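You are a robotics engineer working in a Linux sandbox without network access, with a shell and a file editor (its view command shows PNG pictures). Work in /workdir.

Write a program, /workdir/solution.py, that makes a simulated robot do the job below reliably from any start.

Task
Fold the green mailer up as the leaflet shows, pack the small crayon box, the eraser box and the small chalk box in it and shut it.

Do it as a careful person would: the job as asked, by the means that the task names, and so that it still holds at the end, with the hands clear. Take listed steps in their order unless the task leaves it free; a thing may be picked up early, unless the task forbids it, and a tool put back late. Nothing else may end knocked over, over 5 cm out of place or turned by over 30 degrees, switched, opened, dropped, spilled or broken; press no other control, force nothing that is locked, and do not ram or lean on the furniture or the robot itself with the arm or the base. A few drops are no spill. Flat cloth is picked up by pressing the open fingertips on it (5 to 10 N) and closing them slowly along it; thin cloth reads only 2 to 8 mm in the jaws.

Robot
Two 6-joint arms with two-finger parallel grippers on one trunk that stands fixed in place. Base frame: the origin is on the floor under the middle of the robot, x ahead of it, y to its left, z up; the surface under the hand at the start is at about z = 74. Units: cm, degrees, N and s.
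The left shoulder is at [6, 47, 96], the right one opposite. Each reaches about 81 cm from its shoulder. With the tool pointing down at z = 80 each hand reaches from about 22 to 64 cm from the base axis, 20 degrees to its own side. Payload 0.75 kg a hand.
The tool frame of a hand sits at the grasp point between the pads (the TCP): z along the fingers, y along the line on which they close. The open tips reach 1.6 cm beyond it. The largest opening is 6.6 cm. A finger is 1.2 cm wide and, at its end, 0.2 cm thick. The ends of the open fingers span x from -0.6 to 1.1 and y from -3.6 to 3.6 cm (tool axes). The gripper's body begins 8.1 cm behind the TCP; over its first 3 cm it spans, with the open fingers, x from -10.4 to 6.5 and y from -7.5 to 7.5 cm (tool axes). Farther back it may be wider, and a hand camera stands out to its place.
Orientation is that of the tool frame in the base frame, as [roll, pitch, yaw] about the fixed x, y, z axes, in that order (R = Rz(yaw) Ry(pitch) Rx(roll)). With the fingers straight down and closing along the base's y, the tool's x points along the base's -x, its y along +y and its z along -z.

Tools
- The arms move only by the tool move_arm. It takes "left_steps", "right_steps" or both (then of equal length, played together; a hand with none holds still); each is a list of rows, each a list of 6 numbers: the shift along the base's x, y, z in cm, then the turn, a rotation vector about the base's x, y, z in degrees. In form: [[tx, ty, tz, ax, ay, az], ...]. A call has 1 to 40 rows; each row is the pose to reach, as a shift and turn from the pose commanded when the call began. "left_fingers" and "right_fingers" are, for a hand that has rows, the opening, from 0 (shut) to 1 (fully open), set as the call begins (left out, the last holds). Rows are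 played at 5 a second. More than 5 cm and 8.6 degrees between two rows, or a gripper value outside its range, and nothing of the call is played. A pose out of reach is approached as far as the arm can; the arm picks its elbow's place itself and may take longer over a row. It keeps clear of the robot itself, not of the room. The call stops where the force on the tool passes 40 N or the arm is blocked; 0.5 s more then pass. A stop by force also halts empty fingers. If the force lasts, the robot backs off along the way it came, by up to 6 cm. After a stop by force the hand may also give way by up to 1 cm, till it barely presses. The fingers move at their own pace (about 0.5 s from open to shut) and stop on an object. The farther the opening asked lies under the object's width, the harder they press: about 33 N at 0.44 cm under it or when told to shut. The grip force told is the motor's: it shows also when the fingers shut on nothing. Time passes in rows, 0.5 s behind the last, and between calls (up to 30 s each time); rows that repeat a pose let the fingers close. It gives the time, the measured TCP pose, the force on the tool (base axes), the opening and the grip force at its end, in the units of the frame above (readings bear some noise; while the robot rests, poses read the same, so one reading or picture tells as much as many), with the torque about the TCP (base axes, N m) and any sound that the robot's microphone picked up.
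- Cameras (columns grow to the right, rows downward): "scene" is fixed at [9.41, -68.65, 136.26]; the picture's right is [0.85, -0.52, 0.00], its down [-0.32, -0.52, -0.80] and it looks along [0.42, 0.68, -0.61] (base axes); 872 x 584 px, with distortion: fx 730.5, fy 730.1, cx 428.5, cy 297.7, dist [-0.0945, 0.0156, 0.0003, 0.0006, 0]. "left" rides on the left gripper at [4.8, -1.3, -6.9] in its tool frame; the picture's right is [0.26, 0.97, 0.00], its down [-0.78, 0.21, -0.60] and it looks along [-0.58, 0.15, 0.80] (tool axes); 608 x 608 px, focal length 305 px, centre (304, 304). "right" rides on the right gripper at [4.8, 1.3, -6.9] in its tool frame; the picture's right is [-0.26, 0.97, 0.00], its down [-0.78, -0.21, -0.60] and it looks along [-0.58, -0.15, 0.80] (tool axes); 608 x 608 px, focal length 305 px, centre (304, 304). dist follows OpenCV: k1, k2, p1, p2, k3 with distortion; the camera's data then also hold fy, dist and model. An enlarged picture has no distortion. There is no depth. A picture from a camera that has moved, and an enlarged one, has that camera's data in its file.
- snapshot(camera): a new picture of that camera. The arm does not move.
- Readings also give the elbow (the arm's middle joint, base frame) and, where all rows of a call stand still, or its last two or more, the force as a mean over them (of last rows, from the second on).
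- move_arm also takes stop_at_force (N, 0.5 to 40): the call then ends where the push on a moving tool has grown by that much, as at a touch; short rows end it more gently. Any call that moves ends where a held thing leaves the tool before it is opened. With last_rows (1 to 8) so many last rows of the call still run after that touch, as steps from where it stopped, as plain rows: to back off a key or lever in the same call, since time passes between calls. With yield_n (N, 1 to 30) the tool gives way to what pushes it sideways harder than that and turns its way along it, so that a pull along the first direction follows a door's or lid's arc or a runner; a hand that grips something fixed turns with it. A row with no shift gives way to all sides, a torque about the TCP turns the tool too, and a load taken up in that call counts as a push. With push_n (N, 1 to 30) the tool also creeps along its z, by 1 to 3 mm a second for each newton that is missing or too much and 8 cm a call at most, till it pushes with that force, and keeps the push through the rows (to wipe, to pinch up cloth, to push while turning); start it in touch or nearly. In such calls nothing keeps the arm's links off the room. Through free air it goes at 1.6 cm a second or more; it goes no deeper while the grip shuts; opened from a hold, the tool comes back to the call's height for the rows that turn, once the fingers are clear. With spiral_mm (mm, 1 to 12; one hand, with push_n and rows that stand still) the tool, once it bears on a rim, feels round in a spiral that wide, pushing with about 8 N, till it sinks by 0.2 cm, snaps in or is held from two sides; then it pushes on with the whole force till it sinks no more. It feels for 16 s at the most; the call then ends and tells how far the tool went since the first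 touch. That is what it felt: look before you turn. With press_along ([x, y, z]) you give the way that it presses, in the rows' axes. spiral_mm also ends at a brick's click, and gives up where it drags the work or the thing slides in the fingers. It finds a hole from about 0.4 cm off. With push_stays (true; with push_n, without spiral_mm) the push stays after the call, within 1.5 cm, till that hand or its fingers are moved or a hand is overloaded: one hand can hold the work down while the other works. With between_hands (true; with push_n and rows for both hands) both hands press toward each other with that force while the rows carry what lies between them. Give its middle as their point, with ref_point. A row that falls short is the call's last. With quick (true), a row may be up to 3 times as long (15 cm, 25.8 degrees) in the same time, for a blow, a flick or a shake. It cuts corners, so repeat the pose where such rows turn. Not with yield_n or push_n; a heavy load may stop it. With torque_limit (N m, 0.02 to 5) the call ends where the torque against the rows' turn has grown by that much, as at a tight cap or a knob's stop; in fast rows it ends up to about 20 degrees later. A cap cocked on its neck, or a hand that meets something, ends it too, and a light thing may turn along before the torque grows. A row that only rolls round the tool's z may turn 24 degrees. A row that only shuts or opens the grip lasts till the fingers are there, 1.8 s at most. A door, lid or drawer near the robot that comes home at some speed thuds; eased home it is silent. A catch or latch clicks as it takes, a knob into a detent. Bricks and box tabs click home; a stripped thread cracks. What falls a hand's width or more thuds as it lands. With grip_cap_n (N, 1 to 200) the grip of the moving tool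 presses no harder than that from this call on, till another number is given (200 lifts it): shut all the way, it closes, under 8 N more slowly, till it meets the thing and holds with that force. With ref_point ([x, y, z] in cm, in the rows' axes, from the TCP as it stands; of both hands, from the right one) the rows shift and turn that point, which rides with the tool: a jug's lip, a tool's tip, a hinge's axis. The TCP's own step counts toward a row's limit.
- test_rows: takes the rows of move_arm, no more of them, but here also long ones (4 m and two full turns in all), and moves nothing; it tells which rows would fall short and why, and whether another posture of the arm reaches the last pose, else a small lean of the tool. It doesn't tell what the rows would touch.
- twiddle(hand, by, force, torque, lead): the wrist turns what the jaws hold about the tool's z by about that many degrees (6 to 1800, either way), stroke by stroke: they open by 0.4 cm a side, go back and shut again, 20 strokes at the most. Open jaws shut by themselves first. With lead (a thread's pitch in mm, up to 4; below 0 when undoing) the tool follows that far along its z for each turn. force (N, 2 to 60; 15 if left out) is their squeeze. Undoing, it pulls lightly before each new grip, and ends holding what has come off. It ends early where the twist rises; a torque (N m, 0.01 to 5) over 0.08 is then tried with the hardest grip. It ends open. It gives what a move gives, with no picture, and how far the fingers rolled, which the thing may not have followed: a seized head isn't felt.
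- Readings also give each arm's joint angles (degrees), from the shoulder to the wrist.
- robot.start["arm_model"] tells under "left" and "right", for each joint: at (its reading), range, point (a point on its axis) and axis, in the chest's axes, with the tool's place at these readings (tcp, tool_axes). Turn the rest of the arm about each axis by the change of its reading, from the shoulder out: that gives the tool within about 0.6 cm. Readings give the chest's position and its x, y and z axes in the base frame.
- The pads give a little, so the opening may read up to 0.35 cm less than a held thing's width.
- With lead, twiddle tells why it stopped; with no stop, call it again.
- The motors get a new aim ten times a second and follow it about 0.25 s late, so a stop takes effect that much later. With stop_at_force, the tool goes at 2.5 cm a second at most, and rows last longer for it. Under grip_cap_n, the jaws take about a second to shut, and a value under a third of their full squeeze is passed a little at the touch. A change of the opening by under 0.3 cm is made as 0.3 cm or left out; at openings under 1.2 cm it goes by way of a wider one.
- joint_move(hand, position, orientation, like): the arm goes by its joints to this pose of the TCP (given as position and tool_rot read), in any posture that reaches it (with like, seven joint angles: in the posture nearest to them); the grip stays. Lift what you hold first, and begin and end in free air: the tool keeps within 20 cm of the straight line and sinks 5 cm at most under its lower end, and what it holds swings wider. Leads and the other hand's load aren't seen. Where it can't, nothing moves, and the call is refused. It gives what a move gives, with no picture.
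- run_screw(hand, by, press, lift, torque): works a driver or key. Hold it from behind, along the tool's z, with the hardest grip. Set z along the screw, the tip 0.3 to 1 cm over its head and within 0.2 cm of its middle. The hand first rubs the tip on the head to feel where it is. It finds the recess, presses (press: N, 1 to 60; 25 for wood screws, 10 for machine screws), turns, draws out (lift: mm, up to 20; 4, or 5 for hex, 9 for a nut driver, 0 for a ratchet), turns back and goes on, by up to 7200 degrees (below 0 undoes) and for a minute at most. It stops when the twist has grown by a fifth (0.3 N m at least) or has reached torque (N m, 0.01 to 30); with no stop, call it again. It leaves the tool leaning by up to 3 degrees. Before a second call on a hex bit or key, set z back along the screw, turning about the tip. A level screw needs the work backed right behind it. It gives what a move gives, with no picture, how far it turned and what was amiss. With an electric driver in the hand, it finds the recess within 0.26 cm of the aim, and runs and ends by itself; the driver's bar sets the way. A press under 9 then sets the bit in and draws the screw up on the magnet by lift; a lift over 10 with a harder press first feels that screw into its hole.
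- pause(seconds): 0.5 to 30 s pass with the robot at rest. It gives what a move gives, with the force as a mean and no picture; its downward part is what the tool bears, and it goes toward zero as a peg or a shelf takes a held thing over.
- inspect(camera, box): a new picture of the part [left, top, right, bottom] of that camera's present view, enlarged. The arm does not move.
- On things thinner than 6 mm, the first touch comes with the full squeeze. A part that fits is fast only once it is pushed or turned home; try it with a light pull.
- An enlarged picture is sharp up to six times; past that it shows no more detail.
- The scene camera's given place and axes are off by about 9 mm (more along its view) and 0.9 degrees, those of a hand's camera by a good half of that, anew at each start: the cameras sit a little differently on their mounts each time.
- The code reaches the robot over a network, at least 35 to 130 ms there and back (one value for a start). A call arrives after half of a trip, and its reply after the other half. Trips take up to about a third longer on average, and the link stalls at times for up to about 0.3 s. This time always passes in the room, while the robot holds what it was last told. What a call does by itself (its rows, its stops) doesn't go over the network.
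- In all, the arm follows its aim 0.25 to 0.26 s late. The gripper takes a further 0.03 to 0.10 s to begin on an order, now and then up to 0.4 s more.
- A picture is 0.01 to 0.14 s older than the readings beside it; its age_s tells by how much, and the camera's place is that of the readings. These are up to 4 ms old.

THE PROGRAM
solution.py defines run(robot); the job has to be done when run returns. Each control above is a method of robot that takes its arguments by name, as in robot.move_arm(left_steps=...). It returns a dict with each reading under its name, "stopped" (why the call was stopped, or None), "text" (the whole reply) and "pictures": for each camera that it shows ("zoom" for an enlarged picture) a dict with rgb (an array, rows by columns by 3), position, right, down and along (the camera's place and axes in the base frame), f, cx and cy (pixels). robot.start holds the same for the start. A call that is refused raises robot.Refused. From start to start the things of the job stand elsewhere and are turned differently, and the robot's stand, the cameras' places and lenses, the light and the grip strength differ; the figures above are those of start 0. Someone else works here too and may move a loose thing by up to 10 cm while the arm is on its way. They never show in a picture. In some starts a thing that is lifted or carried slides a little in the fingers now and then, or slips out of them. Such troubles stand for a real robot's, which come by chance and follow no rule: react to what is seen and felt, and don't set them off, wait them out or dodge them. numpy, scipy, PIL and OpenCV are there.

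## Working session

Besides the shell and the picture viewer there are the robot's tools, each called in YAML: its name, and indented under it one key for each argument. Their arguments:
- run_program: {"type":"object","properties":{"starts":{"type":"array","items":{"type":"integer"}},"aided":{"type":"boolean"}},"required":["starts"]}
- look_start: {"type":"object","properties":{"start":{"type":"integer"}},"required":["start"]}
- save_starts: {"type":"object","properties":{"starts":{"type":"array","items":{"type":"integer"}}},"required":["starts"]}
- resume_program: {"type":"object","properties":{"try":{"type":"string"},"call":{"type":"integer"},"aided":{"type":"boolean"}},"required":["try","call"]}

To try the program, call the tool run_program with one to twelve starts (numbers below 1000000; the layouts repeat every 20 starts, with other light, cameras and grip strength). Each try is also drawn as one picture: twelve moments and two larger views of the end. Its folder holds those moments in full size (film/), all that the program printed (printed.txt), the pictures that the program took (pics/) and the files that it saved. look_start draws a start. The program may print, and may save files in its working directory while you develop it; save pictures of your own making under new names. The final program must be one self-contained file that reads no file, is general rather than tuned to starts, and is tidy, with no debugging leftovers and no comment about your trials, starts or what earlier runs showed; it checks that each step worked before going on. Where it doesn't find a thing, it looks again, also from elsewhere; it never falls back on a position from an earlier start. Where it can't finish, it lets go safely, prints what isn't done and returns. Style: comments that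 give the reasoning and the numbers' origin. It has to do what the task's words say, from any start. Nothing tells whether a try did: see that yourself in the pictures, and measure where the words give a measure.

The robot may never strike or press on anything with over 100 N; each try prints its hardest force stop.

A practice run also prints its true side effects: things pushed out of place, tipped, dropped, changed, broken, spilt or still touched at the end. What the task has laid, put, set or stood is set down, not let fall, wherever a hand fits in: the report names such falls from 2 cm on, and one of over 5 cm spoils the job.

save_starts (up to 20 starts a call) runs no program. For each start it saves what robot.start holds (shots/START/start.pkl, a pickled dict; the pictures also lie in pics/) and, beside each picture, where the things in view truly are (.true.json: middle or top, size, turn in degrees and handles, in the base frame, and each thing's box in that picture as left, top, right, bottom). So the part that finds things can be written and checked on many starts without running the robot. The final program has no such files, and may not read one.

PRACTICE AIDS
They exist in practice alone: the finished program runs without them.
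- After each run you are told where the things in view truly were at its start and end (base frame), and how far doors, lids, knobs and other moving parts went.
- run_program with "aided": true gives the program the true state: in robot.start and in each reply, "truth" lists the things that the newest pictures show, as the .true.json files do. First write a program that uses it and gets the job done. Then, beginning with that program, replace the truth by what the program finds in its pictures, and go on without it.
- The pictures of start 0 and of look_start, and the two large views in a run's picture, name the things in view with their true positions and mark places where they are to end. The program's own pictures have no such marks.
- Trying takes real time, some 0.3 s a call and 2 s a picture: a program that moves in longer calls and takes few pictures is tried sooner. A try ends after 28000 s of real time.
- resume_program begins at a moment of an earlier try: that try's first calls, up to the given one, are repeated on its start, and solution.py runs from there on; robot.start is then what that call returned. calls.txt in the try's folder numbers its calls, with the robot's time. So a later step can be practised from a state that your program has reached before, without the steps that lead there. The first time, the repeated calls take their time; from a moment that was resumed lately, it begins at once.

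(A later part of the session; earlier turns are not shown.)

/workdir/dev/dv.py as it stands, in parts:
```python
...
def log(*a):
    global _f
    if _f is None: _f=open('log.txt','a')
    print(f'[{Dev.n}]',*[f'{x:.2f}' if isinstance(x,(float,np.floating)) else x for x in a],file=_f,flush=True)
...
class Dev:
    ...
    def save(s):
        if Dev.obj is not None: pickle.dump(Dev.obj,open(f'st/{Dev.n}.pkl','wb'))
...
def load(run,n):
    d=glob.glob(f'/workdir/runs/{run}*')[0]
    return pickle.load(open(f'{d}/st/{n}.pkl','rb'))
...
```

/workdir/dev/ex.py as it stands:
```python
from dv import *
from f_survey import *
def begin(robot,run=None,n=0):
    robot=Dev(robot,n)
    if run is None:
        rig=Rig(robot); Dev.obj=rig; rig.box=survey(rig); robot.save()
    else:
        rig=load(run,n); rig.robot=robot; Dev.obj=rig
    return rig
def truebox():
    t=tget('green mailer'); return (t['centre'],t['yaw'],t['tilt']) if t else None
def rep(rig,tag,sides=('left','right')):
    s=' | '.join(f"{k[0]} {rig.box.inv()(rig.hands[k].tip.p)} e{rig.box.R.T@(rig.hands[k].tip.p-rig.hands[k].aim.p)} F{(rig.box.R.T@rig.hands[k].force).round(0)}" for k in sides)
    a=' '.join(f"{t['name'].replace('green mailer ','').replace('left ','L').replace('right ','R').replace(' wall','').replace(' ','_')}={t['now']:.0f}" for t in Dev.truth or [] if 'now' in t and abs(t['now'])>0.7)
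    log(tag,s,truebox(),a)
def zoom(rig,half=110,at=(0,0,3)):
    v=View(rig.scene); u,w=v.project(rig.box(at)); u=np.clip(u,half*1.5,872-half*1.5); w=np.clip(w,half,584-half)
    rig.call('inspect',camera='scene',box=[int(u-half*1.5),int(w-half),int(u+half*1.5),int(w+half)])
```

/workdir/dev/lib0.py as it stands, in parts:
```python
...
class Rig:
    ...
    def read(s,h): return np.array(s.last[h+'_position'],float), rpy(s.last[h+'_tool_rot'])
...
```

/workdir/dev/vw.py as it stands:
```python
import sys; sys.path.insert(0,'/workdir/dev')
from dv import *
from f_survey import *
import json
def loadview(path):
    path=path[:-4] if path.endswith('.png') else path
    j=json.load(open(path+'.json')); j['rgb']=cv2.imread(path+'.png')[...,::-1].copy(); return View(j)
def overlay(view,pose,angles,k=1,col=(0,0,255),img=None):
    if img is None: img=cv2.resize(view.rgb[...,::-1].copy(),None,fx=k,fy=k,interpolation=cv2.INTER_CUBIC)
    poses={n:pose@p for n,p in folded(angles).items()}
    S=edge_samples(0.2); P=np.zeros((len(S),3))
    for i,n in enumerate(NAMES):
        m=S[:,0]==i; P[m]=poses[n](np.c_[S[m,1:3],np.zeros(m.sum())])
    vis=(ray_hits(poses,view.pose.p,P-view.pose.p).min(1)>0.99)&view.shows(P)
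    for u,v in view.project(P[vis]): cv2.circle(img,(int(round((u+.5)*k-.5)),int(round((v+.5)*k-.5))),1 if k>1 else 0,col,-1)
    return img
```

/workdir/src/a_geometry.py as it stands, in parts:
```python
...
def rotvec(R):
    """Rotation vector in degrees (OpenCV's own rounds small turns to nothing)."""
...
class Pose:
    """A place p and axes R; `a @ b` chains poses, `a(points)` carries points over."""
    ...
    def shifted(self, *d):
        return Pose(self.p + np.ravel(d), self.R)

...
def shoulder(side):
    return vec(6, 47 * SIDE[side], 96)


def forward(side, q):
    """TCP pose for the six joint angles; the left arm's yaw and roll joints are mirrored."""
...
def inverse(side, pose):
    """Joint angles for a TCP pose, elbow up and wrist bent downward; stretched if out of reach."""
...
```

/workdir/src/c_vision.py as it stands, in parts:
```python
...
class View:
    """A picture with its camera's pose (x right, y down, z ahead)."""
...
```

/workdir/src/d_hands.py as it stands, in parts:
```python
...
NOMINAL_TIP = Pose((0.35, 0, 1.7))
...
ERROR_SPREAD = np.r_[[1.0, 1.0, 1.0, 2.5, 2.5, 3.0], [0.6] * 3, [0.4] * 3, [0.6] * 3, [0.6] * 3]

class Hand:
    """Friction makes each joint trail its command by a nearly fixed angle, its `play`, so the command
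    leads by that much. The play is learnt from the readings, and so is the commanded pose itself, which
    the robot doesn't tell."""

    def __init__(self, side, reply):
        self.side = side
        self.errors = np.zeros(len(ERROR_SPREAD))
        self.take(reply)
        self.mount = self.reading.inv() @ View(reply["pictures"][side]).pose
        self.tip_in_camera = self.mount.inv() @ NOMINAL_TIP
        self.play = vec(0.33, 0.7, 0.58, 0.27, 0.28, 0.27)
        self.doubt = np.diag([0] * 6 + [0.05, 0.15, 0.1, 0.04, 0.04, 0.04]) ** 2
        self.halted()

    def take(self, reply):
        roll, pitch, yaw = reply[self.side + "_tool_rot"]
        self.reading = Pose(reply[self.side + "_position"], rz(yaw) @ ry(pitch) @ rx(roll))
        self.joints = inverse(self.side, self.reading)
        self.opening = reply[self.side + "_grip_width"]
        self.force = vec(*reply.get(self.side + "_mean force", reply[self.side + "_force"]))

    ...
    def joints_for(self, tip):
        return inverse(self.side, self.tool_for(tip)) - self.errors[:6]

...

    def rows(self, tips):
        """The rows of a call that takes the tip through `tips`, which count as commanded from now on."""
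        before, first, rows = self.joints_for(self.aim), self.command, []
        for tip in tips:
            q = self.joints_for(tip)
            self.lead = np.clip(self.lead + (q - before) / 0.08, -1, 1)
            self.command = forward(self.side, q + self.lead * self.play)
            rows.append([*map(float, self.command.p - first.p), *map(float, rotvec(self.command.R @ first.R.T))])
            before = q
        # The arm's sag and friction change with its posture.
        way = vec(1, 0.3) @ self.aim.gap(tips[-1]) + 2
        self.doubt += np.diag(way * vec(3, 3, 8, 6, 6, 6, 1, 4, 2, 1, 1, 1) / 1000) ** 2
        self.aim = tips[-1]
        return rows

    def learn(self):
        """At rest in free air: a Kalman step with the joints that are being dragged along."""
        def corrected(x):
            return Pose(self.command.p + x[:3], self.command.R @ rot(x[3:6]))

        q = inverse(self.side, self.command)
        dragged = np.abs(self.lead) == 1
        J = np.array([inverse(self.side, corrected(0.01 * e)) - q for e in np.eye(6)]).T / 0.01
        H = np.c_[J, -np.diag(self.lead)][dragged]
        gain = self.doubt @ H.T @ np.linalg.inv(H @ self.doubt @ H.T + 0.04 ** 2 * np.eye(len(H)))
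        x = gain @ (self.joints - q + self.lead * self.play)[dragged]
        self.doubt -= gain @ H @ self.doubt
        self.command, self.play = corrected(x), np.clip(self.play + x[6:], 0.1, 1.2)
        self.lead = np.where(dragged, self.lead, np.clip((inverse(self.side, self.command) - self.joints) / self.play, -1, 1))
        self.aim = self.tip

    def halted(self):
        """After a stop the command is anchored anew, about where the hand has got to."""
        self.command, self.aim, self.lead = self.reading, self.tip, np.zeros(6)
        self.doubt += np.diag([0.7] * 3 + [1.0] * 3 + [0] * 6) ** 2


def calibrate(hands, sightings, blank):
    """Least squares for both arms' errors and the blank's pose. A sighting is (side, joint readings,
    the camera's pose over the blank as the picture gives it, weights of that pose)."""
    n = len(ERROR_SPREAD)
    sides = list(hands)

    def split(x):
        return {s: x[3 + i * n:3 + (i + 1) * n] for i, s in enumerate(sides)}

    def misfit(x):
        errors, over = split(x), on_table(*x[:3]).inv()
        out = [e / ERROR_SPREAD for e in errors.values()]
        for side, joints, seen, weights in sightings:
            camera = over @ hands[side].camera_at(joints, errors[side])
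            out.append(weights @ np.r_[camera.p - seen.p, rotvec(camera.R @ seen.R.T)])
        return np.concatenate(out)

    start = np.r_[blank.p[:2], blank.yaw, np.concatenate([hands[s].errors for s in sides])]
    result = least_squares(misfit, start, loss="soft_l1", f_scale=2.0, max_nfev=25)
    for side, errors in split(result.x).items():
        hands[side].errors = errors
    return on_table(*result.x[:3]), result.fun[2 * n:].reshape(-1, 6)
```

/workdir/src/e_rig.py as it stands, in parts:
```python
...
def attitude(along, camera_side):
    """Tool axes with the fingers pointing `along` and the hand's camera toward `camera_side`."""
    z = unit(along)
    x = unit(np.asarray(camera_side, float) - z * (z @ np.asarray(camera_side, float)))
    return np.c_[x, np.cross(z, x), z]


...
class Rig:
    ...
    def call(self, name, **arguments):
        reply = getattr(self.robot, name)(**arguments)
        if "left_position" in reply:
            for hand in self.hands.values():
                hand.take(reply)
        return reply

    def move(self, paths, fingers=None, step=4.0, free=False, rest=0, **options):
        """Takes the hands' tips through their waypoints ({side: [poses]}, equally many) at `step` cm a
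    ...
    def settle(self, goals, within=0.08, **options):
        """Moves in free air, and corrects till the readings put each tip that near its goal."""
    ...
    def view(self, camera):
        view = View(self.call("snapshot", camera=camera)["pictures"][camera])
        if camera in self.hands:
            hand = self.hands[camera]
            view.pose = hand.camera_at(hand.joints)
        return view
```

```bash
cd /workdir; cat > /tmp/t.py <<'EOF'
from vw import *
data=pickle.load(open('/workdir/runs/011_start2/data.pkl','rb'))
for side in SIDE:
    D=[d for d in data if d[0]==side]
    def seq(x):
        C=Pose(D[0][1].p+x[:3],D[0][1].R@rot(x[3:6])); out=[]
        for _,b,c,r,lead,t in D:
            C=Pose(C.p+c.p-b.p,c.R@b.R.T@C.R); out.append((inverse(side,C)-inverse(side,r),inverse(side,C),inverse(side,r)))
        return np.array(out)
    def f(x):
        S=seq(x); return np.maximum(np.abs(S[:,0])-[.3,.6,.5,.25,.25,.3],0).ravel()*1.0+0.1*np.abs(S[:,0]).ravel()
    x=least_squares(f,np.zeros(6)).x; print(side,x)
    S=seq(x)
    for i in range(1,len(S)):
        if i<25: print(i%6,' '.join(f'{S[i,1,j]-S[i-1,1,j]:6.1f}>{S[i,2,j]-S[i-1,2,j]:5.1f}:{S[i,0,j]:5.2f}' for j in range(6)),S[i,2,1:3].round(0))
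EOF
dev/py /tmp/t.py
```

```text
left [ 0.41 -0.14 -0.32  0.06 -0.63 -0.33]
1    0.0>  0.1: 0.18    2.7>  2.7: 0.55    2.3>  1.5:-0.27    5.4>  5.3: 0.83   -2.9> -3.1:-0.37   -6.3> -5.9:-1.07 [ 28. 104.]
2   -0.5>  0.0:-0.29    0.7>  0.6: 0.65   -1.1>  0.0:-1.43    1.2>  2.2:-0.15   -0.4> -0.6:-0.18   -1.6> -3.0: 0.34 [ 29. 104.]
3    1.3>  0.8: 0.21   -0.9>  0.1:-0.33    1.7>  0.5:-0.22   -1.0> -1.2: 0.05   -0.6> -0.4:-0.36    1.8>  1.7: 0.41 [ 29. 104.]
4   -0.9> -0.2:-0.43   -0.3> -0.0:-0.59   -0.5>  0.0:-0.80    0.8>  0.8: 0.01   -0.0>  0.0:-0.38   -1.0> -0.5:-0.03 [ 29. 104.]
5    0.0> -0.0:-0.41   -3.7> -3.6:-0.70   -1.5> -1.2:-1.11   -5.9> -6.1: 0.19    3.9>  3.9:-0.36    7.1>  7.1:-0.05 [ 25. 103.]
0   16.5> 16.0: 0.06   13.4> 12.3: 0.39  -38.0>-38.0:-1.13  -37.0>-37.4: 0.57   38.7> 38.4:-0.10  111.5>111.2: 0.23 [37. 65.]
1   -1.0> -0.2:-0.72    0.8>  1.1: 0.08    5.5>  4.5:-0.09    0.7>  0.5: 0.77   -6.3> -5.7:-0.68   -1.3> -0.6:-0.51 [38. 70.]
2   -0.2> -0.2:-0.66    0.2>  0.1: 0.23    0.3>  0.6:-0.30    1.5>  1.4: 0.86   -1.2> -1.3:-0.57   -0.5> -0.4:-0.65 [39. 70.]
3   -1.2> -1.2:-0.63   -4.1> -2.2:-1.61    6.5>  5.7: 0.49    0.5>  0.7: 0.64   -2.8> -2.4:-0.93   -1.7> -1.8:-0.54 [36. 76.]
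4   -0.2> -0.2:-0.65   -2.5> -2.9:-1.25    2.3>  2.7: 0.06   -0.3> -0.2: 0.54   -0.9> -1.2:-0.65   -0.3> -0.3:-0.62 [33. 78.]
5    0.1> -0.1:-0.49   -1.8> -1.9:-1.15   -3.5> -2.5:-0.95   -0.4> -0.1: 0.24    5.1>  4.8:-0.32    1.2>  0.3: 0.28 [31. 76.]
0    2.9>  2.3: 0.13    5.4>  3.9: 0.35   -4.9> -5.0:-0.88   -0.5> -0.6: 0.32    9.8>  9.8:-0.33  -13.2>-12.5:-0.38 [35. 71.]
1    0.2>  0.2: 0.14    2.1>  2.2: 0.25    3.4>  2.6:-0.01   -0.0>  0.0: 0.25   -5.1> -4.7:-0.68   -0.3> -0.2:-0.47 [38. 74.]
2    0.0> -0.0: 0.18    0.5>  0.6: 0.09    0.3>  0.0: 0.26   -0.0>  0.0: 0.21   -0.8> -0.8:-0.70   -0.1> -0.1:-0.49 [38. 74.]
3    0.2>  0.2: 0.11   -3.0> -1.8:-1.21    2.8>  3.2:-0.14    0.0> -0.2: 0.40   -1.3> -1.5:-0.44    0.0> -0.1:-0.35 [36. 77.]
4    0.0>  0.1: 0.08    1.8>  0.3: 0.35   -2.0> -1.0:-1.09    0.3>  0.0: 0.68    1.2>  1.0:-0.18    0.8>  0.1: 0.34 [37. 76.]
5   -0.2>  0.0:-0.16   -3.4> -2.0:-1.07   -2.6> -2.5:-1.18   -0.2> -0.1: 0.56    4.5>  4.3:-0.06    0.5>  0.7: 0.18 [35. 73.]
0   -8.7> -8.4:-0.47    3.2>  2.0: 0.07   -1.6> -1.9:-0.81   28.6> 28.9: 0.29  -11.6>-11.4:-0.23  -70.0>-69.3:-0.51 [37. 71.]
1    1.1>  0.3: 0.33    0.9>  0.7: 0.27    4.8>  4.1:-0.05    0.4>  0.6: 0.15   -5.7> -5.3:-0.59   -2.9> -3.1:-0.33 [37. 75.]
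2    0.0>  0.0: 0.35    0.7>  0.5: 0.44   -0.1>  0.3:-0.50    0.1>  0.3:-0.05   -0.7> -1.1:-0.22   -0.3> -0.9: 0.21 [38. 76.]
3    0.3>  0.2: 0.42   -1.7> -0.2:-1.07    1.6>  1.8:-0.67    0.0>  0.2:-0.22   -0.5> -0.7: 0.00    0.8>  0.3: 0.73 [38. 77.]
4    0.4>  0.5: 0.30   -1.4> -1.5:-0.97    0.7>  0.7:-0.64   -0.4> -0.7: 0.06    0.1>  0.0: 0.10    0.3>  1.1: 0.01 [36. 78.]
5   -0.4>  0.0:-0.12   -2.1> -1.5:-1.57   -2.9> -2.8:-0.76   -1.3> -1.4: 0.11    3.8>  4.1:-0.23    2.5>  2.4: 0.07 [35. 75.]
0  -10.6>-10.5:-0.27   16.3> 14.4: 0.32  -30.9>-30.2:-1.44  -20.4>-20.0:-0.35   29.4> 29.2:-0.05  -25.5>-25.4:-0.10 [49. 45.]
right [ 0.28  0.08  0.07 -0.95 -0.38  0.34]
1    0.8>  0.1: 0.19    1.8>  2.0:-0.09    3.5>  2.2: 0.29   -1.5> -1.1:-0.39   -5.2> -4.6:-0.77   -0.1> -0.3: 0.01 [28. 91.]
2    0.1>  0.1: 0.18    0.4>  0.2: 0.14    0.2>  0.6:-0.16    0.5>  0.2:-0.12   -0.9> -1.6:-0.15    0.7>  0.4: 0.29 [28. 91.]
3    0.2>  0.1: 0.21   -1.8> -0.3:-1.30    1.8>  1.6:-0.02   -0.1> -0.0:-0.18   -0.5> -0.5:-0.18   -0.3>  0.1:-0.11 [28. 93.]
4   -0.2>  0.0:-0.04   -0.3> -0.2:-1.33   -1.5> -0.6:-0.94   -0.1> -0.0:-0.23    0.7>  0.5:-0.06   -0.2> -0.1:-0.18 [27. 92.]
5   -0.3> -0.0:-0.26   -2.6> -2.4:-1.53   -2.0> -2.4:-0.55   -0.3> -0.4:-0.11    4.4>  4.7:-0.36    0.7>  0.0: 0.49 [25. 90.]
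0   -7.5> -7.4:-0.37   -9.9>-10.3:-1.17   16.2> 15.4: 0.22    6.8>  6.8:-0.08  -24.0>-23.4:-0.95  -63.2>-62.7:-0.00 [ 15. 105.]
1    1.4>  0.7: 0.30    4.6>  3.2: 0.17    2.6>  2.9:-0.01   -1.3> -0.7:-0.63   -6.2> -6.5:-0.64    1.1>  0.4: 0.64 [ 18. 108.]
2   -0.2>  0.0: 0.09    0.3>  0.3: 0.22    0.1>  0.1:-0.04   -0.2> -0.3:-0.54   -0.7> -0.7:-0.63   -0.3> -0.0: 0.39 [ 18. 108.]
3    3.1>  3.0: 0.23    0.8>  0.8: 0.30   -2.1> -1.0:-1.13   -1.1> -1.1:-0.59    0.4>  0.3:-0.51    4.0>  3.8: 0.55 [ 19. 107.]
4    0.8>  0.7: 0.39    0.0>  0.2: 0.12   -0.8> -1.0:-0.86   -0.3> -0.4:-0.54    0.4>  0.5:-0.54    1.0>  1.0: 0.58 [ 19. 106.]
5    0.0>  0.0: 0.42   -4.5> -3.3:-1.03   -2.0> -1.7:-1.10   -0.6> -0.7:-0.51    5.0>  4.8:-0.29    0.9>  0.8: 0.73 [ 16. 105.]
0    1.1>  1.2: 0.38   -5.3> -5.3:-1.09    4.7>  3.4: 0.23   12.4> 11.9: 0.04    9.7>  9.8:-0.42   20.7> 21.0: 0.49 [ 11. 108.]
1   -1.0> -0.3:-0.30    4.3>  2.9: 0.36    3.1>  3.3: 0.07    2.4>  2.0: 0.43   -5.9> -5.6:-0.74   -3.9> -2.9:-0.51 [ 13. 111.]
2    0.2> -0.0:-0.07    0.7>  0.7: 0.35    0.3>  0.5:-0.19    0.6>  0.6: 0.45   -0.9> -1.3:-0.29   -1.0> -0.8:-0.69 [ 14. 112.]
3    1.5>  1.3: 0.16   -1.8> -0.6:-0.87    0.4>  0.3:-0.08    0.0>  0.5:-0.04   -0.2> -0.2:-0.32    1.6>  0.7: 0.25 [ 14. 112.]
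4   -1.0> -0.3:-0.55   -0.1> -0.0:-0.94   -1.1> -0.3:-0.93   -0.7> -0.8: 0.05    0.9>  0.8:-0.25   -0.6>  0.0:-0.36 [ 14. 112.]
5   -0.1> -0.2:-0.37   -3.0> -3.0:-0.93   -2.3> -2.3:-0.92   -1.3> -1.0:-0.28    4.8>  4.8:-0.21    2.8>  2.0: 0.49 [ 11. 109.]
0    2.0>  1.5: 0.14   -0.2> -0.4:-0.77    5.8>  5.0:-0.12   10.5> 10.1: 0.14    4.1>  4.0:-0.14   50.0> 50.2: 0.37 [ 10. 114.]
1   -1.2> -0.3:-0.70    5.0>  3.9: 0.35    2.5>  2.3: 0.06    3.1>  2.5: 0.75   -4.8> -4.7:-0.25   -5.6> -4.4:-0.84 [ 14. 117.]
2   -0.2> -0.4:-0.50    0.6>  0.4: 0.54    0.4>  0.5:-0.03    0.9>  1.1: 0.57   -1.0> -1.0:-0.30   -1.2> -1.3:-0.76 [ 14. 117.]
3    1.4>  0.8: 0.08   -1.5> -0.4:-0.62    0.7>  0.7:-0.03    0.2>  0.5: 0.26   -0.5> -0.7:-0.12    1.1>  0.5:-0.18 [ 14. 118.]
4    0.4>  0.4: 0.10   -1.1> -1.1:-0.53    0.7>  0.9:-0.17   -0.5> -0.3: 0.05    0.4>  0.3:-0.00    0.5>  0.4:-0.12 [ 13. 119.]
5    0.0> -0.0: 0.14   -3.6> -3.3:-0.84   -2.7> -2.1:-0.76   -2.1> -2.3: 0.23    4.6>  4.7:-0.15    3.7>  3.7:-0.07 [ 10. 117.]
0    4.2>  4.1: 0.21   10.3>  9.2: 0.32  -22.0>-21.5:-1.25  -28.6>-28.2:-0.19    2.5>  2.3: 0.07   19.2> 18.7: 0.43 [19. 95.]
```

```bash
cd /workdir; cat > /tmp/t.py <<'EOF'
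from vw import *
data=pickle.load(open('/workdir/runs/011_start2/data.pkl','rb'))
def lever(side,q,com):
    z=lambda q: forward(side,q)(com)[2]
    return -np.array([(z(q+0.1*e)-z(q))/np.radians(0.1) for e in np.eye(6)])/50   # torque the way the joint sags
for side in SIDE:
    D=[d for d in data if d[0]==side]
    Q=np.array([inverse(side,d[3]) for d in D])
    G0=np.array([lever(side,q,vec(0,0,-11)) for q in Q]); Gx=np.array([lever(side,q,vec(-1,0,-11)) for q in Q])-G0
    def f(x,full=False):
        C=Pose(D[0][1].p+x[:3],D[0][1].R@rot(x[3:6])); out=[]
        G=G0+x[24]*Gx
        for i,(_,b,c,r,lead,t) in enumerate(D):
            C=Pose(C.p+c.p-b.p,c.R@b.R.T@C.R)
            if i==0: continue
            mid=inverse(side,C)+x[6:12]*G[i]; pl=x[12:18]+x[18:24]*np.abs(G[i])
            e=np.clip(Q[i-1],mid-pl,mid+pl)-Q[i]
            if i%6==0: e=np.where(np.abs(Q[i]-Q[i-1])>6,e,0)
            out.append(np.r_[e,forward(side,Q[i]+e).p-forward(side,Q[i]).p] if full else e)
        return np.array(out) if full else np.r_[np.ravel(out),x[6:12]*0.01,x[18:24]*0.05,x[24]*0.01,x[:6]*0.05]
    x0=np.r_[np.zeros(6),0,0.4,0.4,1,1,1,[.3,.6,.5,.25,.25,.3],np.zeros(6),1.5]
    x=least_squares(f,x0,loss='soft_l1',f_scale=0.1,max_nfev=20).x; print(side,'off',x[:6],'sag',x[6:12],'play',x[12:18],x[18:24],'cx',x[24]); print('G range',G0.min(0),G0.max(0))
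    E=f(x,True); print('rms',np.sqrt((E**2).mean(0)),'max',np.abs(E).max(0)); print('z err',E[:,8])
EOF
dev/py /tmp/t.py
```

```text
left off [ 0.27 -0.1   0.53  0.54 -0.87  0.04] sag [-0.    1.52  0.62 -0.81 -0.15 -0.5 ] play [ 0.37 -0.59  0.9   0.27  0.23  0.33] [ 0.    1.32 -0.69 -7.75 -3.15 -1.62] cx 1.623343952381151
G range [-0.    0.88  0.52 -0.08 -0.   -0.  ] [-0.    1.13  0.61 -0.01  0.04  0.  ]
rms [0.06 0.16 0.28 0.19 0.2  0.25 0.05 0.07 0.1 ] max [0.16 0.35 0.99 0.84 0.57 0.89 0.11 0.18 0.26]
z err [ 0.01 -0.11 -0.   -0.   -0.18 -0.11  0.18  0.14  0.07  0.01 -0.08 -0.    0.01  0.03  0.11 -0.03 -0.04  0.04 -0.11 -0.06 -0.07 -0.18 -0.06  0.    0.16  0.02 -0.22 -0.08 -0.26  0.01 -0.1  -0.18  0.06  0.05 -0.1  -0.07
 -0.02 -0.11 -0.09 -0.05 -0.15]
right off [ 0.33  0.21  0.56 -1.12 -0.62  0.1 ] sag [0.   1.1  1.99 0.07 0.79 1.72] play [ 0.33 -0.1   0.14  0.27 -0.16  0.29] [-0.    0.99  0.72 -1.57 -0.03  2.88] cx -4.212234420311822
G range [-0.    0.62  0.44 -0.07 -0.03 -0.  ] [-0.    0.89  0.57 -0.01  0.04 -0.  ]
rms [0.1  0.12 0.16 0.16 0.18 0.19 0.07 0.06 0.06] max [0.25 0.34 0.37 0.38 0.54 0.5  0.19 0.13 0.15]
z err [ 0.08  0.12  0.11  0.14  0.08 -0.07  0.05  0.04  0.03  0.03 -0.05 -0.01 -0.07  0.06  0.    0.07 -0.02 -0.02  0.05 -0.06 -0.04 -0.02  0.02 -0.04  0.   -0.01  0.06 -0.05 -0.15  0.   -0.05 -0.02 -0.03 -0.03 -0.14 -0.06
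 -0.02  0.04  0.06  0.02  0.04]
```

```bash
cd /workdir; cat > /tmp/t.py <<'EOF'
from vw import *
data=pickle.load(open('/workdir/runs/011_start2/data.pkl','rb'))
DD={s:[d for d in data if d[0]==s] for s in SIDE}
QQ={s:np.array([inverse(s,d[3]) for d in DD[s]]) for s in SIDE}
def load_(side,q):
    return np.linalg.norm((forward(side,q)((0,0,-11))-shoulder(side))[:2])/50
def f(x,full=False):
    out=[]
    for k,side in enumerate(SIDE):
        D,Q=DD[side],QQ[side]; o=x[6*k:6*k+6]
        C=Pose(D[0][1].p+o[:3],D[0][1].R@rot(o[3:6]))
        for i,(_,b,c,r,lead,t) in enumerate(D):
            C=Pose(C.p+c.p-b.p,c.R@b.R.T@C.R)
            if i==0: continue
            g=load_(side,Q[i])
            mid=inverse(side,C)+vec(0,x[12]*g,x[13],0,0,0); pl=x[14:20]+vec(0,x[20]*(g-0.85),0,0,0,0)
            e=np.clip(Q[i-1],mid-pl,mid+pl)-Q[i]
            if i%6==0: e=np.where(np.abs(Q[i]-Q[i-1])>6,e,0)
            t=forward(side,Q[i]+e)(NOMINAL_TIP.p)-forward(side,Q[i])(NOMINAL_TIP.p)
            out.append(np.r_[e,t*(1 if full else 2)])
    return np.array(out) if full else np.r_[np.ravel(out),x[:14]*0.05]
x0=np.r_[np.zeros(12),0.5,0.5,[.3,.6,.5,.25,.25,.3],0.5]
x=least_squares(f,x0,loss='soft_l1',f_scale=0.15,max_nfev=20).x; print('off',x[:6],x[6:12],'sag',x[12:14],'play',x[14:20],x[20])
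E=f(x,True); print('rms',np.sqrt((E**2).mean(0)),'max',np.abs(E).max(0)); print(np.corrcoef(E[:,:6].T))
for k in range(6): print(k,np.sqrt((E[[i for i in range(82) if (i%41+1)%6==k]]**2).mean(0)))
EOF
dev/py /tmp/t.py
```

```text
off [ 0.3  -0.11  0.48  0.52 -0.89  0.03] [ 0.16  0.14  0.56 -1.13 -0.63  0.12] sag [1.4  0.41] play [0.34 0.65 0.46 0.13 0.1  0.32] 0.7019549713798671
rms [0.08 0.14 0.23 0.19 0.19 0.23 0.06 0.06 0.06] max [0.21 0.44 0.9  0.73 0.53 0.88 0.18 0.16 0.19]
[[ 1.    0.09 -0.01 -0.36 -0.1   0.42]
 [ 0.09  1.   -0.87 -0.1   0.62  0.11]
 [-0.01 -0.87  1.    0.22 -0.78 -0.16]
 [-0.36 -0.1   0.22  1.   -0.17 -0.73]
 [-0.1   0.62 -0.78 -0.17  1.    0.11]
 [ 0.42  0.11 -0.16 -0.73  0.11  1.  ]]
0 [0.06 0.13 0.21 0.15 0.16 0.22 0.06 0.04 0.03]
1 [0.1  0.13 0.2  0.27 0.21 0.26 0.05 0.07 0.08]
2 [0.07 0.1  0.2  0.21 0.21 0.24 0.06 0.07 0.07]
3 [0.1  0.14 0.23 0.15 0.17 0.23 0.09 0.08 0.06]
4 [0.08 0.13 0.16 0.13 0.13 0.18 0.04 0.07 0.05]
5 [0.07 0.2  0.35 0.2  0.24 0.23 0.07 0.05 0.06]
```

```bash
cd /workdir; python3 - <<'EOF'
s=open('/workdir/src/d_hands.py').read()
a=s.index('class Hand:'); b=s.index('    def take(self')
s=s[:a]+'''def give(side, q):
    """How far each joint sags under the arm's weight, and how far friction makes it trail its command
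    (degrees; fitted to commands and readings). The shoulder's grow with the arm's overhang."""
    overhang = np.linalg.norm((forward(side, q)((0, 0, -11)) - shoulder(side))[:2]) / 50
    return vec(0, 1.4 * overhang, 0.41, 0, 0, 0), vec(0.34, 0.06 + 0.7 * overhang, 0.46, 0.13, 0.1, 0.32)


class Hand:
    """Commands lead the joints by what they sag and trail. The commanded pose, which the robot doesn't
    tell, and a factor on the friction are learnt from the readings."""

    def __init__(self, side, reply):
        self.side = side
        self.errors = np.zeros(len(ERROR_SPREAD))
        self.take(reply)
        self.mount = self.reading.inv() @ View(reply["pictures"][side]).pose
        self.tip_in_camera = self.mount.inv() @ NOMINAL_TIP
        self.friction = 1.0
        self.doubt = np.diag([0] * 6 + [0.2]) ** 2
        self.halted()

'''+s[b:]
a=s.index('    def rows(self'); b=s.index('def calibrate(')
s=s[:a]+'''    def rows(self, tips):
        """The rows of a call that takes the tip through `tips`, which count as commanded from now on."""
        before, first, rows = self.joints_for(self.aim), self.command, []
        for tip in tips:
            q = self.joints_for(tip)
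            sag, play = give(self.side, q)
            self.lead = np.clip(self.lead + (q - before) / 0.08, -1, 1)
            self.command = forward(self.side, q - sag + self.lead * play * self.friction)
            rows.append([*map(float, self.command.p - first.p), *map(float, rotvec(self.command.R @ first.R.T))])
            before = q
        way = vec(1, 0.3) @ self.aim.gap(tips[-1])
        self.doubt += np.diag(vec(1, 1, 1.5, 2, 2, 2, 0.2) * (0.025 + 0.002 * way)) ** 2
        self.aim = tips[-1]
        return rows

    def learn(self):
        """At rest in free air: a Kalman step on how far the reading is from the expected one."""
        def apart(a, b):
            return np.r_[a.p - b.p, rotvec(b.R.T @ a.R)]

        q = self.joints_for(self.aim)
        sag, play = give(self.side, q)
        expected = forward(self.side, q)
        H = np.c_[np.eye(6), apart(forward(self.side, q - np.trunc(self.lead) * play), expected)]
        gain = self.doubt @ H.T @ np.linalg.inv(H @ self.doubt @ H.T + np.diag([0.07] * 3 + [0.25] * 3) ** 2)
        x = gain @ apart(self.reading, expected)
        self.doubt -= gain @ H @ self.doubt
        self.command = Pose(self.command.p + x[:3], self.command.R @ rot(x[3:6]))
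        self.friction = np.clip(self.friction + x[6], 0.5, 1.6)
        self.aim = self.tip

    def halted(self):
        """After a stop the command is anchored anew, about where the hand has got to."""
        self.command, self.aim, self.lead = self.reading, self.tip, np.zeros(6)
        self.doubt += np.diag([0.7] * 3 + [1.0] * 3 + [0]) ** 2


'''+s[b:]
open('/workdir/src/d_hands.py','w').write(s)
EOF
cat > solution.py <<'EOF'
import sys; sys.path.insert(0,'/workdir/dev')
from ex import *
def run(robot):
    rig=begin(robot); rig.scene={k:v for k,v in robot.start['pictures']['scene'].items()}; rig.scene['rgb']=np.zeros((584,872,3),np.uint8)[:8,:8]
    B=rig.box; log(B.p,B.yaw,truebox())
    R=attitude((sin(35),0,-cos(35)),(0,-1,0))
    rig.move({'left':B@Pose((-6,1.5,5),R)},fingers={'left':0},free=True); rep(rig,'above',['left'])
    rig.move({'left':B@Pose((-6,1.5,0.8),R)},step=1.5,free=True); rep(rig,'near',['left'])
    rig.move({'left':B@Pose((-6,1.5,-0.8),R)},step=0.6,rest=2); rep(rig,'hold',['left'])
    R=attitude((-sin(15),0,-cos(15)),(1,0,0)); w=4.0
    def at(r,a,dz=0):
        return B@Pose(vec(5.5,-5.15-r*cos(a),r*sin(a)+dz),R@rx(0))@Pose((0,np.sign(R[1,1])*w/2,0))
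    R=rx(5)@R
    L=5.69
    log(rig.hands['right'].joints_for(at(L+0.8,0,0)))
    rig.settle({'right':[at(L+0.8,0,12),at(L+0.8,0,2)]},fingers={'right':w}); rep(rig,'above')
    for z in (0.6,0.2,-0.1,-0.35):
        rig.move({'right':at(L+0.8,0,z)},step=0.7,free=z>0.5); rep(rig,f'z{z}',['right'])
    zoom(rig); rig.view('right')
    rig.move({'right':at(L-0.3,0,-0.25)},step=0.4); rep(rig,'in',['right'])
    for a in (5,12,25):
        rig.move({'right':at(L-0.35,a,-0.2)},step=0.4); rep(rig,f'a{a}',['right'])
    zoom(rig); rig.view('right')
    rig.move({'right':at(L-1.2,30)},step=0.4); rep(rig,'under',['right'])
    prev=30
    for a in (45,70,90,110,130):
        rig.move({'right':[at(L-1.2,b) for b in np.linspace(prev,a,5)[1:]]},step=0.7); rep(rig,f'a{a}',['right'])
        prev=max(a-45,15)
        rig.move({'right':[at(L-1.2,b) for b in np.linspace(a,prev,5)[1:]]},step=1); rep(rig,f'back{prev}',['right'])
    zoom(rig); rig.call('pause',seconds=10); rep(rig,'10s'); rig.robot.save()
EOF
cat > dev/lg <<'EOF'
#!/bin/bash
cd /workdir/runs; d=$(ls -d [0-9]* | tail -1); echo $d; sed 's/  */ /g; s/\[ /[/g; s/ \]/]/g' $d/log.txt | cut -c1-${1:-230}
EOF
chmod +x dev/lg
dev/py -c "
from vw import *
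R=rx(5)@attitude((-sin(15),0,-cos(15)),(1,0,0)); print(R)"
```

```text
[[ 0.97  0.   -0.26]
 [ 0.02 -1.    0.08]
 [-0.26 -0.09 -0.96]]
```

run_program:
  starts: [2]
  aided: true

```text
start 2: the program ran to its end; ended at 123 s after 68 calls; force stops 1, the hardest at 43 N; side effects: kit mailer is still touched; picture: runs/012_start2/film.png
truly, at the start (base frame, cm): green mailer middle [34.3, -12.4, 74.1], turned -92.0 degrees; small crayon box middle [48.3, 23.2, 75.2], turned -99.0 degrees; green mailer inside top [34.7, -12.4, 74.3], turned -92.0 degrees; eraser box middle [39.9, 25.0, 75.2], turned -99.0 degrees; small chalk box middle [32.1, 26.8, 75.2], turned -99.0 degrees; green mailer left front ear middle [26.8, -0.9, 74.1], turned to -0.0 degrees (shut 90.0, open 0.0); green mailer front wall middle [26.3, -12.2, 74.1], turned to 0.0 degrees (shut 90.0, open 0.0); green mailer left outer wall middle [34.7, -0.1, 74.1], turned to -0.0 degrees (shut 90.0, open 0.0); green mailer left wall top middle [34.8, 3.1, 74.1], turned to -0.0 degrees (shut 90.0, open 0.0); green mailer left inner wall middle [34.9, 6.2, 74.1], turned to -0.0 degrees (shut 90.0, open 0.0); green mailer left back ear middle [42.6, -1.4, 74.1], turned to 0.0 degrees (shut 90.0, open 0.0); green mailer back wall middle [42.4, -12.6, 74.1], turned to -0.0 degrees (shut 90.0, open 0.0); green mailer right front ear middle [26.1, -23.4, 74.1], turned to -0.0 degrees (shut 90.0, open 0.0); green mailer right outer wall middle [34.0, -24.6, 74.1], turned to -0.0 degrees (shut 90.0, open 0.0); supply tray middle [39.9, 25.0, 74.5], turned -102.0 degrees; green mailer right wall top middle [33.9, -27.9, 74.1], turned to -0.0 degrees (shut 90.0, open 0.0)
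truly, at the end (base frame, cm): green mailer middle [34.6, -12.9, 74.1], turned -92.0 degrees; small crayon box middle [48.3, 23.2, 75.2], turned -99.0 degrees; green mailer inside top [35.0, -12.9, 74.3], turned -92.0 degrees; eraser box middle [39.9, 25.0, 75.2], turned -99.0 degrees; small chalk box middle [32.1, 26.8, 75.2], turned -99.0 degrees; green mailer left outer wall middle [35.0, -0.6, 74.2], turned to 0.0 degrees (shut 90.0, open 0.0); green mailer left back ear middle [42.9, -1.8, 74.2], turned to 0.0 degrees (shut 90.0, open 0.0); green mailer left wall top middle [35.1, 2.6, 74.2], turned to -0.0 degrees (shut 90.0, open 0.0); green mailer front wall middle [26.6, -12.6, 74.2], turned to 0.0 degrees (shut 90.0, open 0.0); green mailer back wall middle [42.7, -13.1, 74.1], turned to -0.0 degrees (shut 90.0, open 0.0); green mailer right front ear middle [26.4, -23.9, 74.2], turned to -0.0 degrees (shut 90.0, open 0.0); green mailer left front ear middle [27.0, -1.4, 74.2], turned to 0.0 degrees (shut 90.0, open 0.0); green mailer right outer wall middle [34.3, -25.1, 74.1], turned to -0.0 degrees (shut 90.0, open 0.0); green mailer left inner wall middle [35.2, 5.8, 74.2], turned to -0.0 degrees (shut 90.0, open 0.0); green mailer right wall top middle [34.2, -28.3, 74.1], turned to -0.0 degrees (shut 90.0, open 0.0); green mailer left lid wing middle [50.9, -3.0, 74.1], turned to 0.0 degrees (shut 90.0, open 0.0)
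truly, parts that move: green mailer left front ear turns from 90 (shut) to 0 (open) degrees: -0 at the start, -0 to -0 on the way, 0 at the end; green mailer front wall turns from 90 (shut) to 0 (open) degrees: 0 at the start, 0 to 0 on the way, 0 at the end; green mailer left outer wall turns from 90 (shut) to 0 (open) degrees: -0 at the start, -0 to -0 on the way, 0 at the end; green mailer left wall top turns from 90 (shut) to 0 (open) degrees: -0 at the start, -0 to -0 on the way, -0 at the end; green mailer left inner wall turns from 90 (shut) to 0 (open) degrees: -0 at the start, -0 to -0 on the way, -0 at the end; green mailer left back ear turns from 90 (shut) to 0 (open) degrees: 0 at the start, 0 to 0 on the way, 0 at the end; green mailer back wall turns from 90 (shut) to 0 (open) degrees: -0 at the start, -0 to -0 on the way, -0 at the end; green mailer right front ear turns from 90 (shut) to 0 (open) degrees: -0 at the start, -0 to -0 on the way, -0 at the end
```

```bash
/workdir/dev/lg
```

```text
012_start2
[18] right views 8 8 fingers 1.00 [0.41 0. 1.75] errors [-0. 0.61 -0.38 -1.94 -0.89 -0.09 0. -0. -0.2 0.05 -0.59 -0. -0.18 0.04 1.27 -0.06 0.21 0.17]
[35] left views 8 8 fingers 1.00 [0.36 0.05 1.9] errors [-0.14 -0.29 0.53 0.8 -1.26 -4.5 0.15 0.06 -0.15 -0.14 -0.22 0.02 0.29 0.21 0.28 -0.02 0.02 0.17]
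[36] blank [34.7 -12.5 74.14] -91.70 misfit [0.8 0.48 0.9 0.69 0.45 0.44 0.88 0.44 0.54 0.23 0.77 0.68 0.59 0.69 0.42 0.56]
[36] [34.7 -12.5 74.14] -91.70 ([34.3, -12.4, 74.1], -92.0, 0)
[37] above l [-5.94 1.61 5.13] e[0. 0. 0.] F[-5. -4. 1.] ([34.3, -12.4, 74.1], -92.0, 0) 
[38] near l [-6.14 1.35 0.71] e[0. 0. 0.] F[-2. -2. 2.] ([34.3, -12.4, 74.1], -92.0, 0) 
[39] hold l [-5.63 1.7 0.02] e[0.37 0.2 0.82] F[-5. -4. 8.] ([34.6, -12.7, 74.1], -92.0, 0) 
[39] [54.5 19.6 133.02 20.08 14.08 -50.78]
[43] above l [-5.56 1.76 0.04] e[0.44 0.26 0.84] F[-4. -4. 7.] | r [5.34 -9.51 2.27] e[0. 0. 0.] F[0. 0. -3.] ([34.6, -12.8, 74.1], -92.0, 0) 
[44] NOTE right hand out of reach, approached as far as the arm can: row 3 (row 3: the arm would meet the robot's body; short by 0.4 cm and 0.0 degrees)
[44] z0.6 r [5.31 -9.69 1.23] e[0. 0. 0.] F[-2. 1. 2.] ([34.6, -12.8, 74.1], -92.0, 0) 
[45] NOTE right hand out of reach, approached as far as the arm can: row 1 (row 1: the arm would meet the robot's body; short by 0.4 cm and 0.0 degrees)
[45] z0.2 r [5.33 -9.69 1.22] e[0. 0. 0.] F[-1. -0. 2.] ([34.6, -12.8, 74.1], -92.0, 0) 
[46] NOTE right hand out of reach, approached as far as the arm can: row 2 (row 2: the arm would meet the robot's body; short by 0.7 cm and 1.0 degrees)
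[46] z-0.1 r [5.35 -9.7 1.21] e[0. 0. 0.] F[0. 0. 2.] ([34.6, -12.8, 74.1], -92.0, 0) 
[47] NOTE right hand out of reach, approached as far as the arm can: row 1 (row 1: the arm would meet the robot's body; short by 0.4 cm and 1.0 degrees)
[47] z-0.35 r [5.37 -9.71 1.2] e[0. 0. 0.] F[-1. -1. 1.] ([34.6, -12.8, 74.1], -92.0, 0) 
[50] STOPPED stopped in row 5 (right hand): the force on the tool passed its limit at 43 N (the readings are from after the stop) (hand on the robot's body); the commanded pose is now the measured one
[50] in r [5.03 -9.77 1.07] e[0. 0. 0.] F[2. 2. 10.] ([34.6, -12.9, 74.2], -92.0, 0) 
[51] a5 r [4.78 -9.24 1.05] e[-0.72 -0.76 0.61] F[6. -10. 15.] ([34.6, -12.9, 74.2], -92.0, 0) 
[52] a12 r [5.07 -8.07 1.36] e[-0.43 0.31 0.27] F[1. 0. -4.] ([34.6, -12.9, 74.2], -92.0, 0) 
[53] a25 r [5.14 -7.72 2.46] e[-0.36 0.28 0.23] F[0. -0. -3.] ([34.6, -12.9, 74.2], -92.0, 0) 
[56] under r [5.12 -6.87 2.66] e[-0.38 0.17 0.24] F[2. -2. 1.] ([34.6, -12.9, 74.2], -92.0, 0) 
[57] a45 r [5.07 -6.07 3.69] e[-0.43 0.27 0.34] F[-0. 0. -2.] ([34.6, -12.9, 74.2], -92.0, 0) 
[58] back15 r [5.02 -7.16 1.82] e[-0.48 0.33 0.49] F[-0. 1. 1.] ([34.6, -12.9, 74.1], -92.0, 0) 
[59] a70 r [5.16 -4.45 4.77] e[-0.34 0.24 0.37] F[-0. -1. -2.] ([34.6, -12.9, 74.1], -92.0, 0) 
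[60] back25 r [5.11 -6.9 2.45] e[-0.39 0.33 0.37] F[-1. 1. 3.] ([34.6, -12.9, 74.1], -92.0, 0) 
[61] a90 r [5.15 -3.06 5.09] e[-0.35 0.1 0.42] F[1. -3. 2.] ([34.6, -12.9, 74.1], -92.0, 0) 
[62] back45 r [5.04 -6.02 3.75] e[-0.46 0.31 0.4] F[-1. 1. 1.] ([34.6, -12.9, 74.1], -92.0, 0) 
[63] a110 r [5.13 -1.3 4.75] e[-0.37 0.33 0.36] F[1. -2. 2.] ([34.6, -12.9, 74.1], -92.0, 0) 
[64] back65 r [5.01 -4.71 4.72] e[-0.49 0.34 0.47] F[-2. 3. -1.] ([34.6, -12.9, 74.1], -92.0, 0) 
[65] a130 r [5.14 -0.02 4.11] e[-0.36 0.25 0.49] F[2. -4. 2.] ([34.6, -12.9, 74.1], -92.0, 0) 
[66] back85 r [5.14 -3.21 4.97] e[-0.36 0.34 0.32] F[-3. 3. -3.] ([34.6, -12.9, 74.1], -92.0, 0) 
[68] 10s l [-5.49 1.74 0.07] e[0.51 0.24 0.87] F[0. -0. 0.] | r [5.15 -3.34 5.03] e[-0.35 0.21 0.38] F[-2. 2. -2.] ([34.6, -12.9, 74.1], -92.0, 0) 
```

```bash
cd /workdir; cat > solution.py <<'EOF'
import sys; sys.path.insert(0,'/workdir/dev')
from ex import *
def run(robot):
    rig=begin(robot,'012',39); B=rig.box=rig.box.shifted(0.3,-0.4,0)
    R=attitude((-sin(20),0,-cos(20)),(0,-1,0)); w=3.0
    def at(r,a,dz=0):
        return B@Pose(vec(9.3+r*cos(a),-2.5,r*sin(a)+dz),R)@Pose((0,-np.sign(R[0,1])*w/2,0))
    L=21.35-9.3
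    log(rig.hands['right'].joints_for(at(L+0.8,0,0)))
    rig.settle({'right':[at(L+0.8,0,12),at(L+0.8,0,2)]},fingers={'right':w}); rep(rig,'above')
    for z in (0.6,0.1,-0.2):
        rig.move({'right':at(L+0.8,0,z)},step=0.7,free=z>0.5); rep(rig,f'z{z}',['right'])
    rig.view('right')
    rig.move({'right':at(L-0.3,0,-0.2)},step=0.4); rep(rig,'in',['right'])
    for a in (3,8,15):
        rig.move({'right':at(L-0.35,a,-0.2)},step=0.4); rep(rig,f'a{a}',['right'])
    zoom(rig,at=(12,0,0)); rig.view('right')
    rig.move({'right':at(L-1.5,18)},step=0.4); rep(rig,'under',['right'])
    prev=18
    for a in (30,45,70,90):
        rig.move({'right':[at(L-1.5,b) for b in np.linspace(prev,a,5)[1:]]},step=1); rep(rig,f'a{a}',['right'])
        prev=max(a-50,5)
        rig.move({'right':[at(L-1.5,b) for b in np.linspace(a,prev,5)[1:]]},step=1.5); rep(rig,f'back{prev}',['right'])
    zoom(rig); rig.call('pause',seconds=10); rep(rig,'10s'); rig.robot.save()
EOF
```

```text
(no output)
```

resume_program:
  try: "runs/012_start2"
  call: 39
  aided: true

```text
start 2: the program ran to its end; ended at 118 s after 23 calls; force stops 0; side effects: kit mailer is still touched; picture: runs/013_start2/film.png
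truly, at the start (base frame, cm): green mailer middle [34.3, -12.4, 74.1], turned -92.0 degrees; small crayon box middle [48.3, 23.2, 75.2], turned -99.0 degrees; green mailer inside top [34.7, -12.4, 74.3], turned -92.0 degrees; eraser box middle [39.9, 25.0, 75.2], turned -99.0 degrees; small chalk box middle [32.1, 26.8, 75.2], turned -99.0 degrees; green mailer left front ear middle [26.8, -0.9, 74.1], turned to -0.0 degrees (shut 90.0, open 0.0); green mailer front wall middle [26.3, -12.2, 74.1], turned to 0.0 degrees (shut 90.0, open 0.0); green mailer left outer wall middle [34.7, -0.1, 74.1], turned to -0.0 degrees (shut 90.0, open 0.0); green mailer left wall top middle [34.8, 3.1, 74.1], turned to -0.0 degrees (shut 90.0, open 0.0); green mailer left inner wall middle [34.9, 6.2, 74.1], turned to -0.0 degrees (shut 90.0, open 0.0); green mailer left back ear middle [42.6, -1.4, 74.1], turned to 0.0 degrees (shut 90.0, open 0.0); green mailer back wall middle [42.4, -12.6, 74.1], turned to -0.0 degrees (shut 90.0, open 0.0); green mailer right front ear middle [26.1, -23.4, 74.1], turned to -0.0 degrees (shut 90.0, open 0.0); green mailer right outer wall middle [34.0, -24.6, 74.1], turned to -0.0 degrees (shut 90.0, open 0.0); supply tray middle [39.9, 25.0, 74.5], turned -102.0 degrees; green mailer right wall top middle [33.9, -27.9, 74.1], turned to -0.0 degrees (shut 90.0, open 0.0)
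truly, at the end (base frame, cm): green mailer middle [34.8, -12.5, 74.1], turned -92.0 degrees; small crayon box middle [48.3, 23.2, 75.2], turned -99.0 degrees; green mailer inside top [35.2, -12.5, 74.3], turned -92.0 degrees; eraser box middle [39.9, 25.0, 75.2], turned -99.0 degrees; small chalk box middle [32.1, 26.8, 75.2], turned -99.0 degrees; green mailer left outer wall middle [35.3, -0.2, 74.1], turned to 0.0 degrees (shut 90.0, open 0.0); green mailer left back ear middle [43.2, -1.6, 74.2], turned to 0.1 degrees (shut 90.0, open 0.0); green mailer right inner wall middle [34.1, -31.1, 74.6], turned to 3.7 degrees (shut 90.0, open 0.0); green mailer left wall top middle [35.5, 3.0, 74.2], turned to -0.0 degrees (shut 90.0, open 0.0); green mailer right wall top middle [34.2, -27.9, 74.2], turned to 4.2 degrees (shut 90.0, open 0.0); green mailer back wall middle [42.9, -12.8, 74.2], turned to 0.0 degrees (shut 90.0, open 0.0); green mailer right outer wall middle [34.4, -24.7, 74.1], turned to -0.0 degrees (shut 90.0, open 0.0); green mailer left front ear middle [27.4, -0.9, 74.2], turned to 0.0 degrees (shut 90.0, open 0.0); green mailer front wall middle [26.8, -12.1, 74.2], turned to 0.1 degrees (shut 90.0, open 0.0); green mailer right front ear middle [26.5, -23.4, 74.2], turned to -0.0 degrees (shut 90.0, open 0.0); green mailer left inner wall middle [35.6, 6.2, 74.2], turned to -0.0 degrees (shut 90.0, open 0.0)
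truly, parts that move: green mailer left front ear turns from 90 (shut) to 0 (open) degrees: -0 at the start, -0 to 0.1 on the way, 0 at the end; green mailer front wall turns from 90 (shut) to 0 (open) degrees: 0 at the start, 0 to 0.1 on the way, 0.1 at the end; green mailer left outer wall turns from 90 (shut) to 0 (open) degrees: -0 at the start, -0 to -0 on the way, 0 at the end; green mailer left wall top turns from 90 (shut) to 0 (open) degrees: -0 at the start, -0 to -0 on the way, -0 at the end; green mailer left inner wall turns from 90 (shut) to 0 (open) degrees: -0 at the start, -0 to -0 on the way, -0 at the end; green mailer left back ear turns from 90 (shut) to 0 (open) degrees: 0 at the start, 0 to 0.1 on the way, 0.1 at the end; green mailer back wall turns from 90 (shut) to 0 (open) degrees: -0 at the start, -0 to -0 on the way, 0 at the end; green mailer right front ear turns from 90 (shut) to 0 (open) degrees: -0 at the start, -0 to -0 on the way, -0 at the end
```

```bash
/workdir/dev/lg
```

```text
013_start2
[39] [12.41 17.82 138.52 48.68 27.91 -27.85]
[41] above l [-5.99 1.41 0.03] e[0.4 0.22 0.83] F[-4. -3. 7.] | r [20.75 -2.49 2.5] e[0. 0. 0.] F[-1. -0. 2.] ([34.6, -12.8, 74.1], -92.0, 0) 
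[42] z0.6 r [20.73 -2.5 1.08] e[0. 0. 0.] F[-1. -0. 2.] ([34.6, -12.8, 74.1], -92.0, 0) 
[43] z0.1 r [20.77 -2.46 0.55] e[0.03 0.04 -0.07] F[-0. -1. 1.] ([34.6, -12.8, 74.1], -92.0, 0) 
[44] z-0.2 r [20.82 -2.58 0.24] e[0.08 -0.08 -0.08] F[1. -2. 4.] ([34.6, -12.8, 74.1], -92.0, 0) 
[46] in r [19.95 -2.24 0.27] e[0.31 0.26 -0.04] F[5. -2. 3.] ([34.6, -12.8, 74.1], -92.0, 0) 
[47] a3 r [19.93 -2.26 0.77] e[0.36 0.24 -0.15] F[5. -1. -2.] ([34.6, -12.8, 74.1], -92.0, 0) Router=2
[48] a8 r [19.85 -2.27 1.79] e[0.37 0.23 -0.16] F[3. -1. -2.] ([34.6, -12.8, 74.1], -92.0, 0) Rinner=3 Rwall_top=3 Router=4
[49] a15 r [19.52 -2.29 3.22] e[0.33 0.21 -0.12] F[4. -1. -2.] ([34.6, -12.8, 74.1], -92.0, 0) Rinner=6 Rwall_top=7 Router=8
[52] under r [18.62 -2.28 3.64] e[0.7 0.22 -0.14] F[8. -1. -1.] ([34.8, -12.5, 74.1], -92.0, 0) Rinner=18 Rwall_top=16
[53] a30 r [16.91 -2.45 5.8] e[-0.12 0.05 0.01] F[1. -1. -2.] ([34.8, -12.4, 74.1], -92.0, 0) Rinner=4 Rwall_top=4
[54] back5 r [18.32 -2.38 1.35] e[-0.08 0.12 -0.08] F[-1. 1. 2.] ([34.8, -12.4, 74.1], -92.0, 0) Rinner=4 Rwall_top=4
[55] a45 r [15.3 -2.42 7.98] e[-0.06 0.08 0.01] F[0. -1. -2.] ([34.8, -12.4, 74.1], -92.0, 0) Rinner=4 Rwall_top=4
[56] back5 r [18.38 -2.38 1.48] e[-0.02 0.12 0.05] F[-1. 1. 1.] ([34.8, -12.4, 74.1], -92.0, 0) Rinner=4 Rwall_top=4
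[57] a70 r [11.43 -2.59 10.44] e[-0.07 -0.09 0.01] F[1. -0. -2.] ([34.8, -12.4, 74.1], -92.0, 0) Rwall_top=4 Rinner=4
[58] back20 r [17.78 -2.45 4.14] e[-0.02 0.05 0.02] F[-0. 1. 2.] ([34.8, -12.4, 74.1], -92.0, 0) Rinner=4 Rwall_top=4
[59] a90 r [7.9 -2.43 11.02] e[0.01 0.07 -0.04] F[3. -3. 1.] ([34.8, -12.4, 74.1], -92.0, 0) Rwall_top=4
[60] back40 r [15.94 -2.49 7.36] e[-0.03 0.01 0.06] F[-1. 1. 2.] ([34.8, -12.4, 74.1], -92.0, 0) Rinner=4 Rwall_top=4
[62] 10s l [-5.97 1.7 0.03] e[0.42 0.51 0.83] F[-2. -1. 7.] | r [16.07 -2.64 7.21] e[0.1 -0.14 -0.09] F[-1. 0. 2.] ([34.8, -12.5, 74.1], -92.0, 0) Rinner=4 Rwall_top=4
```

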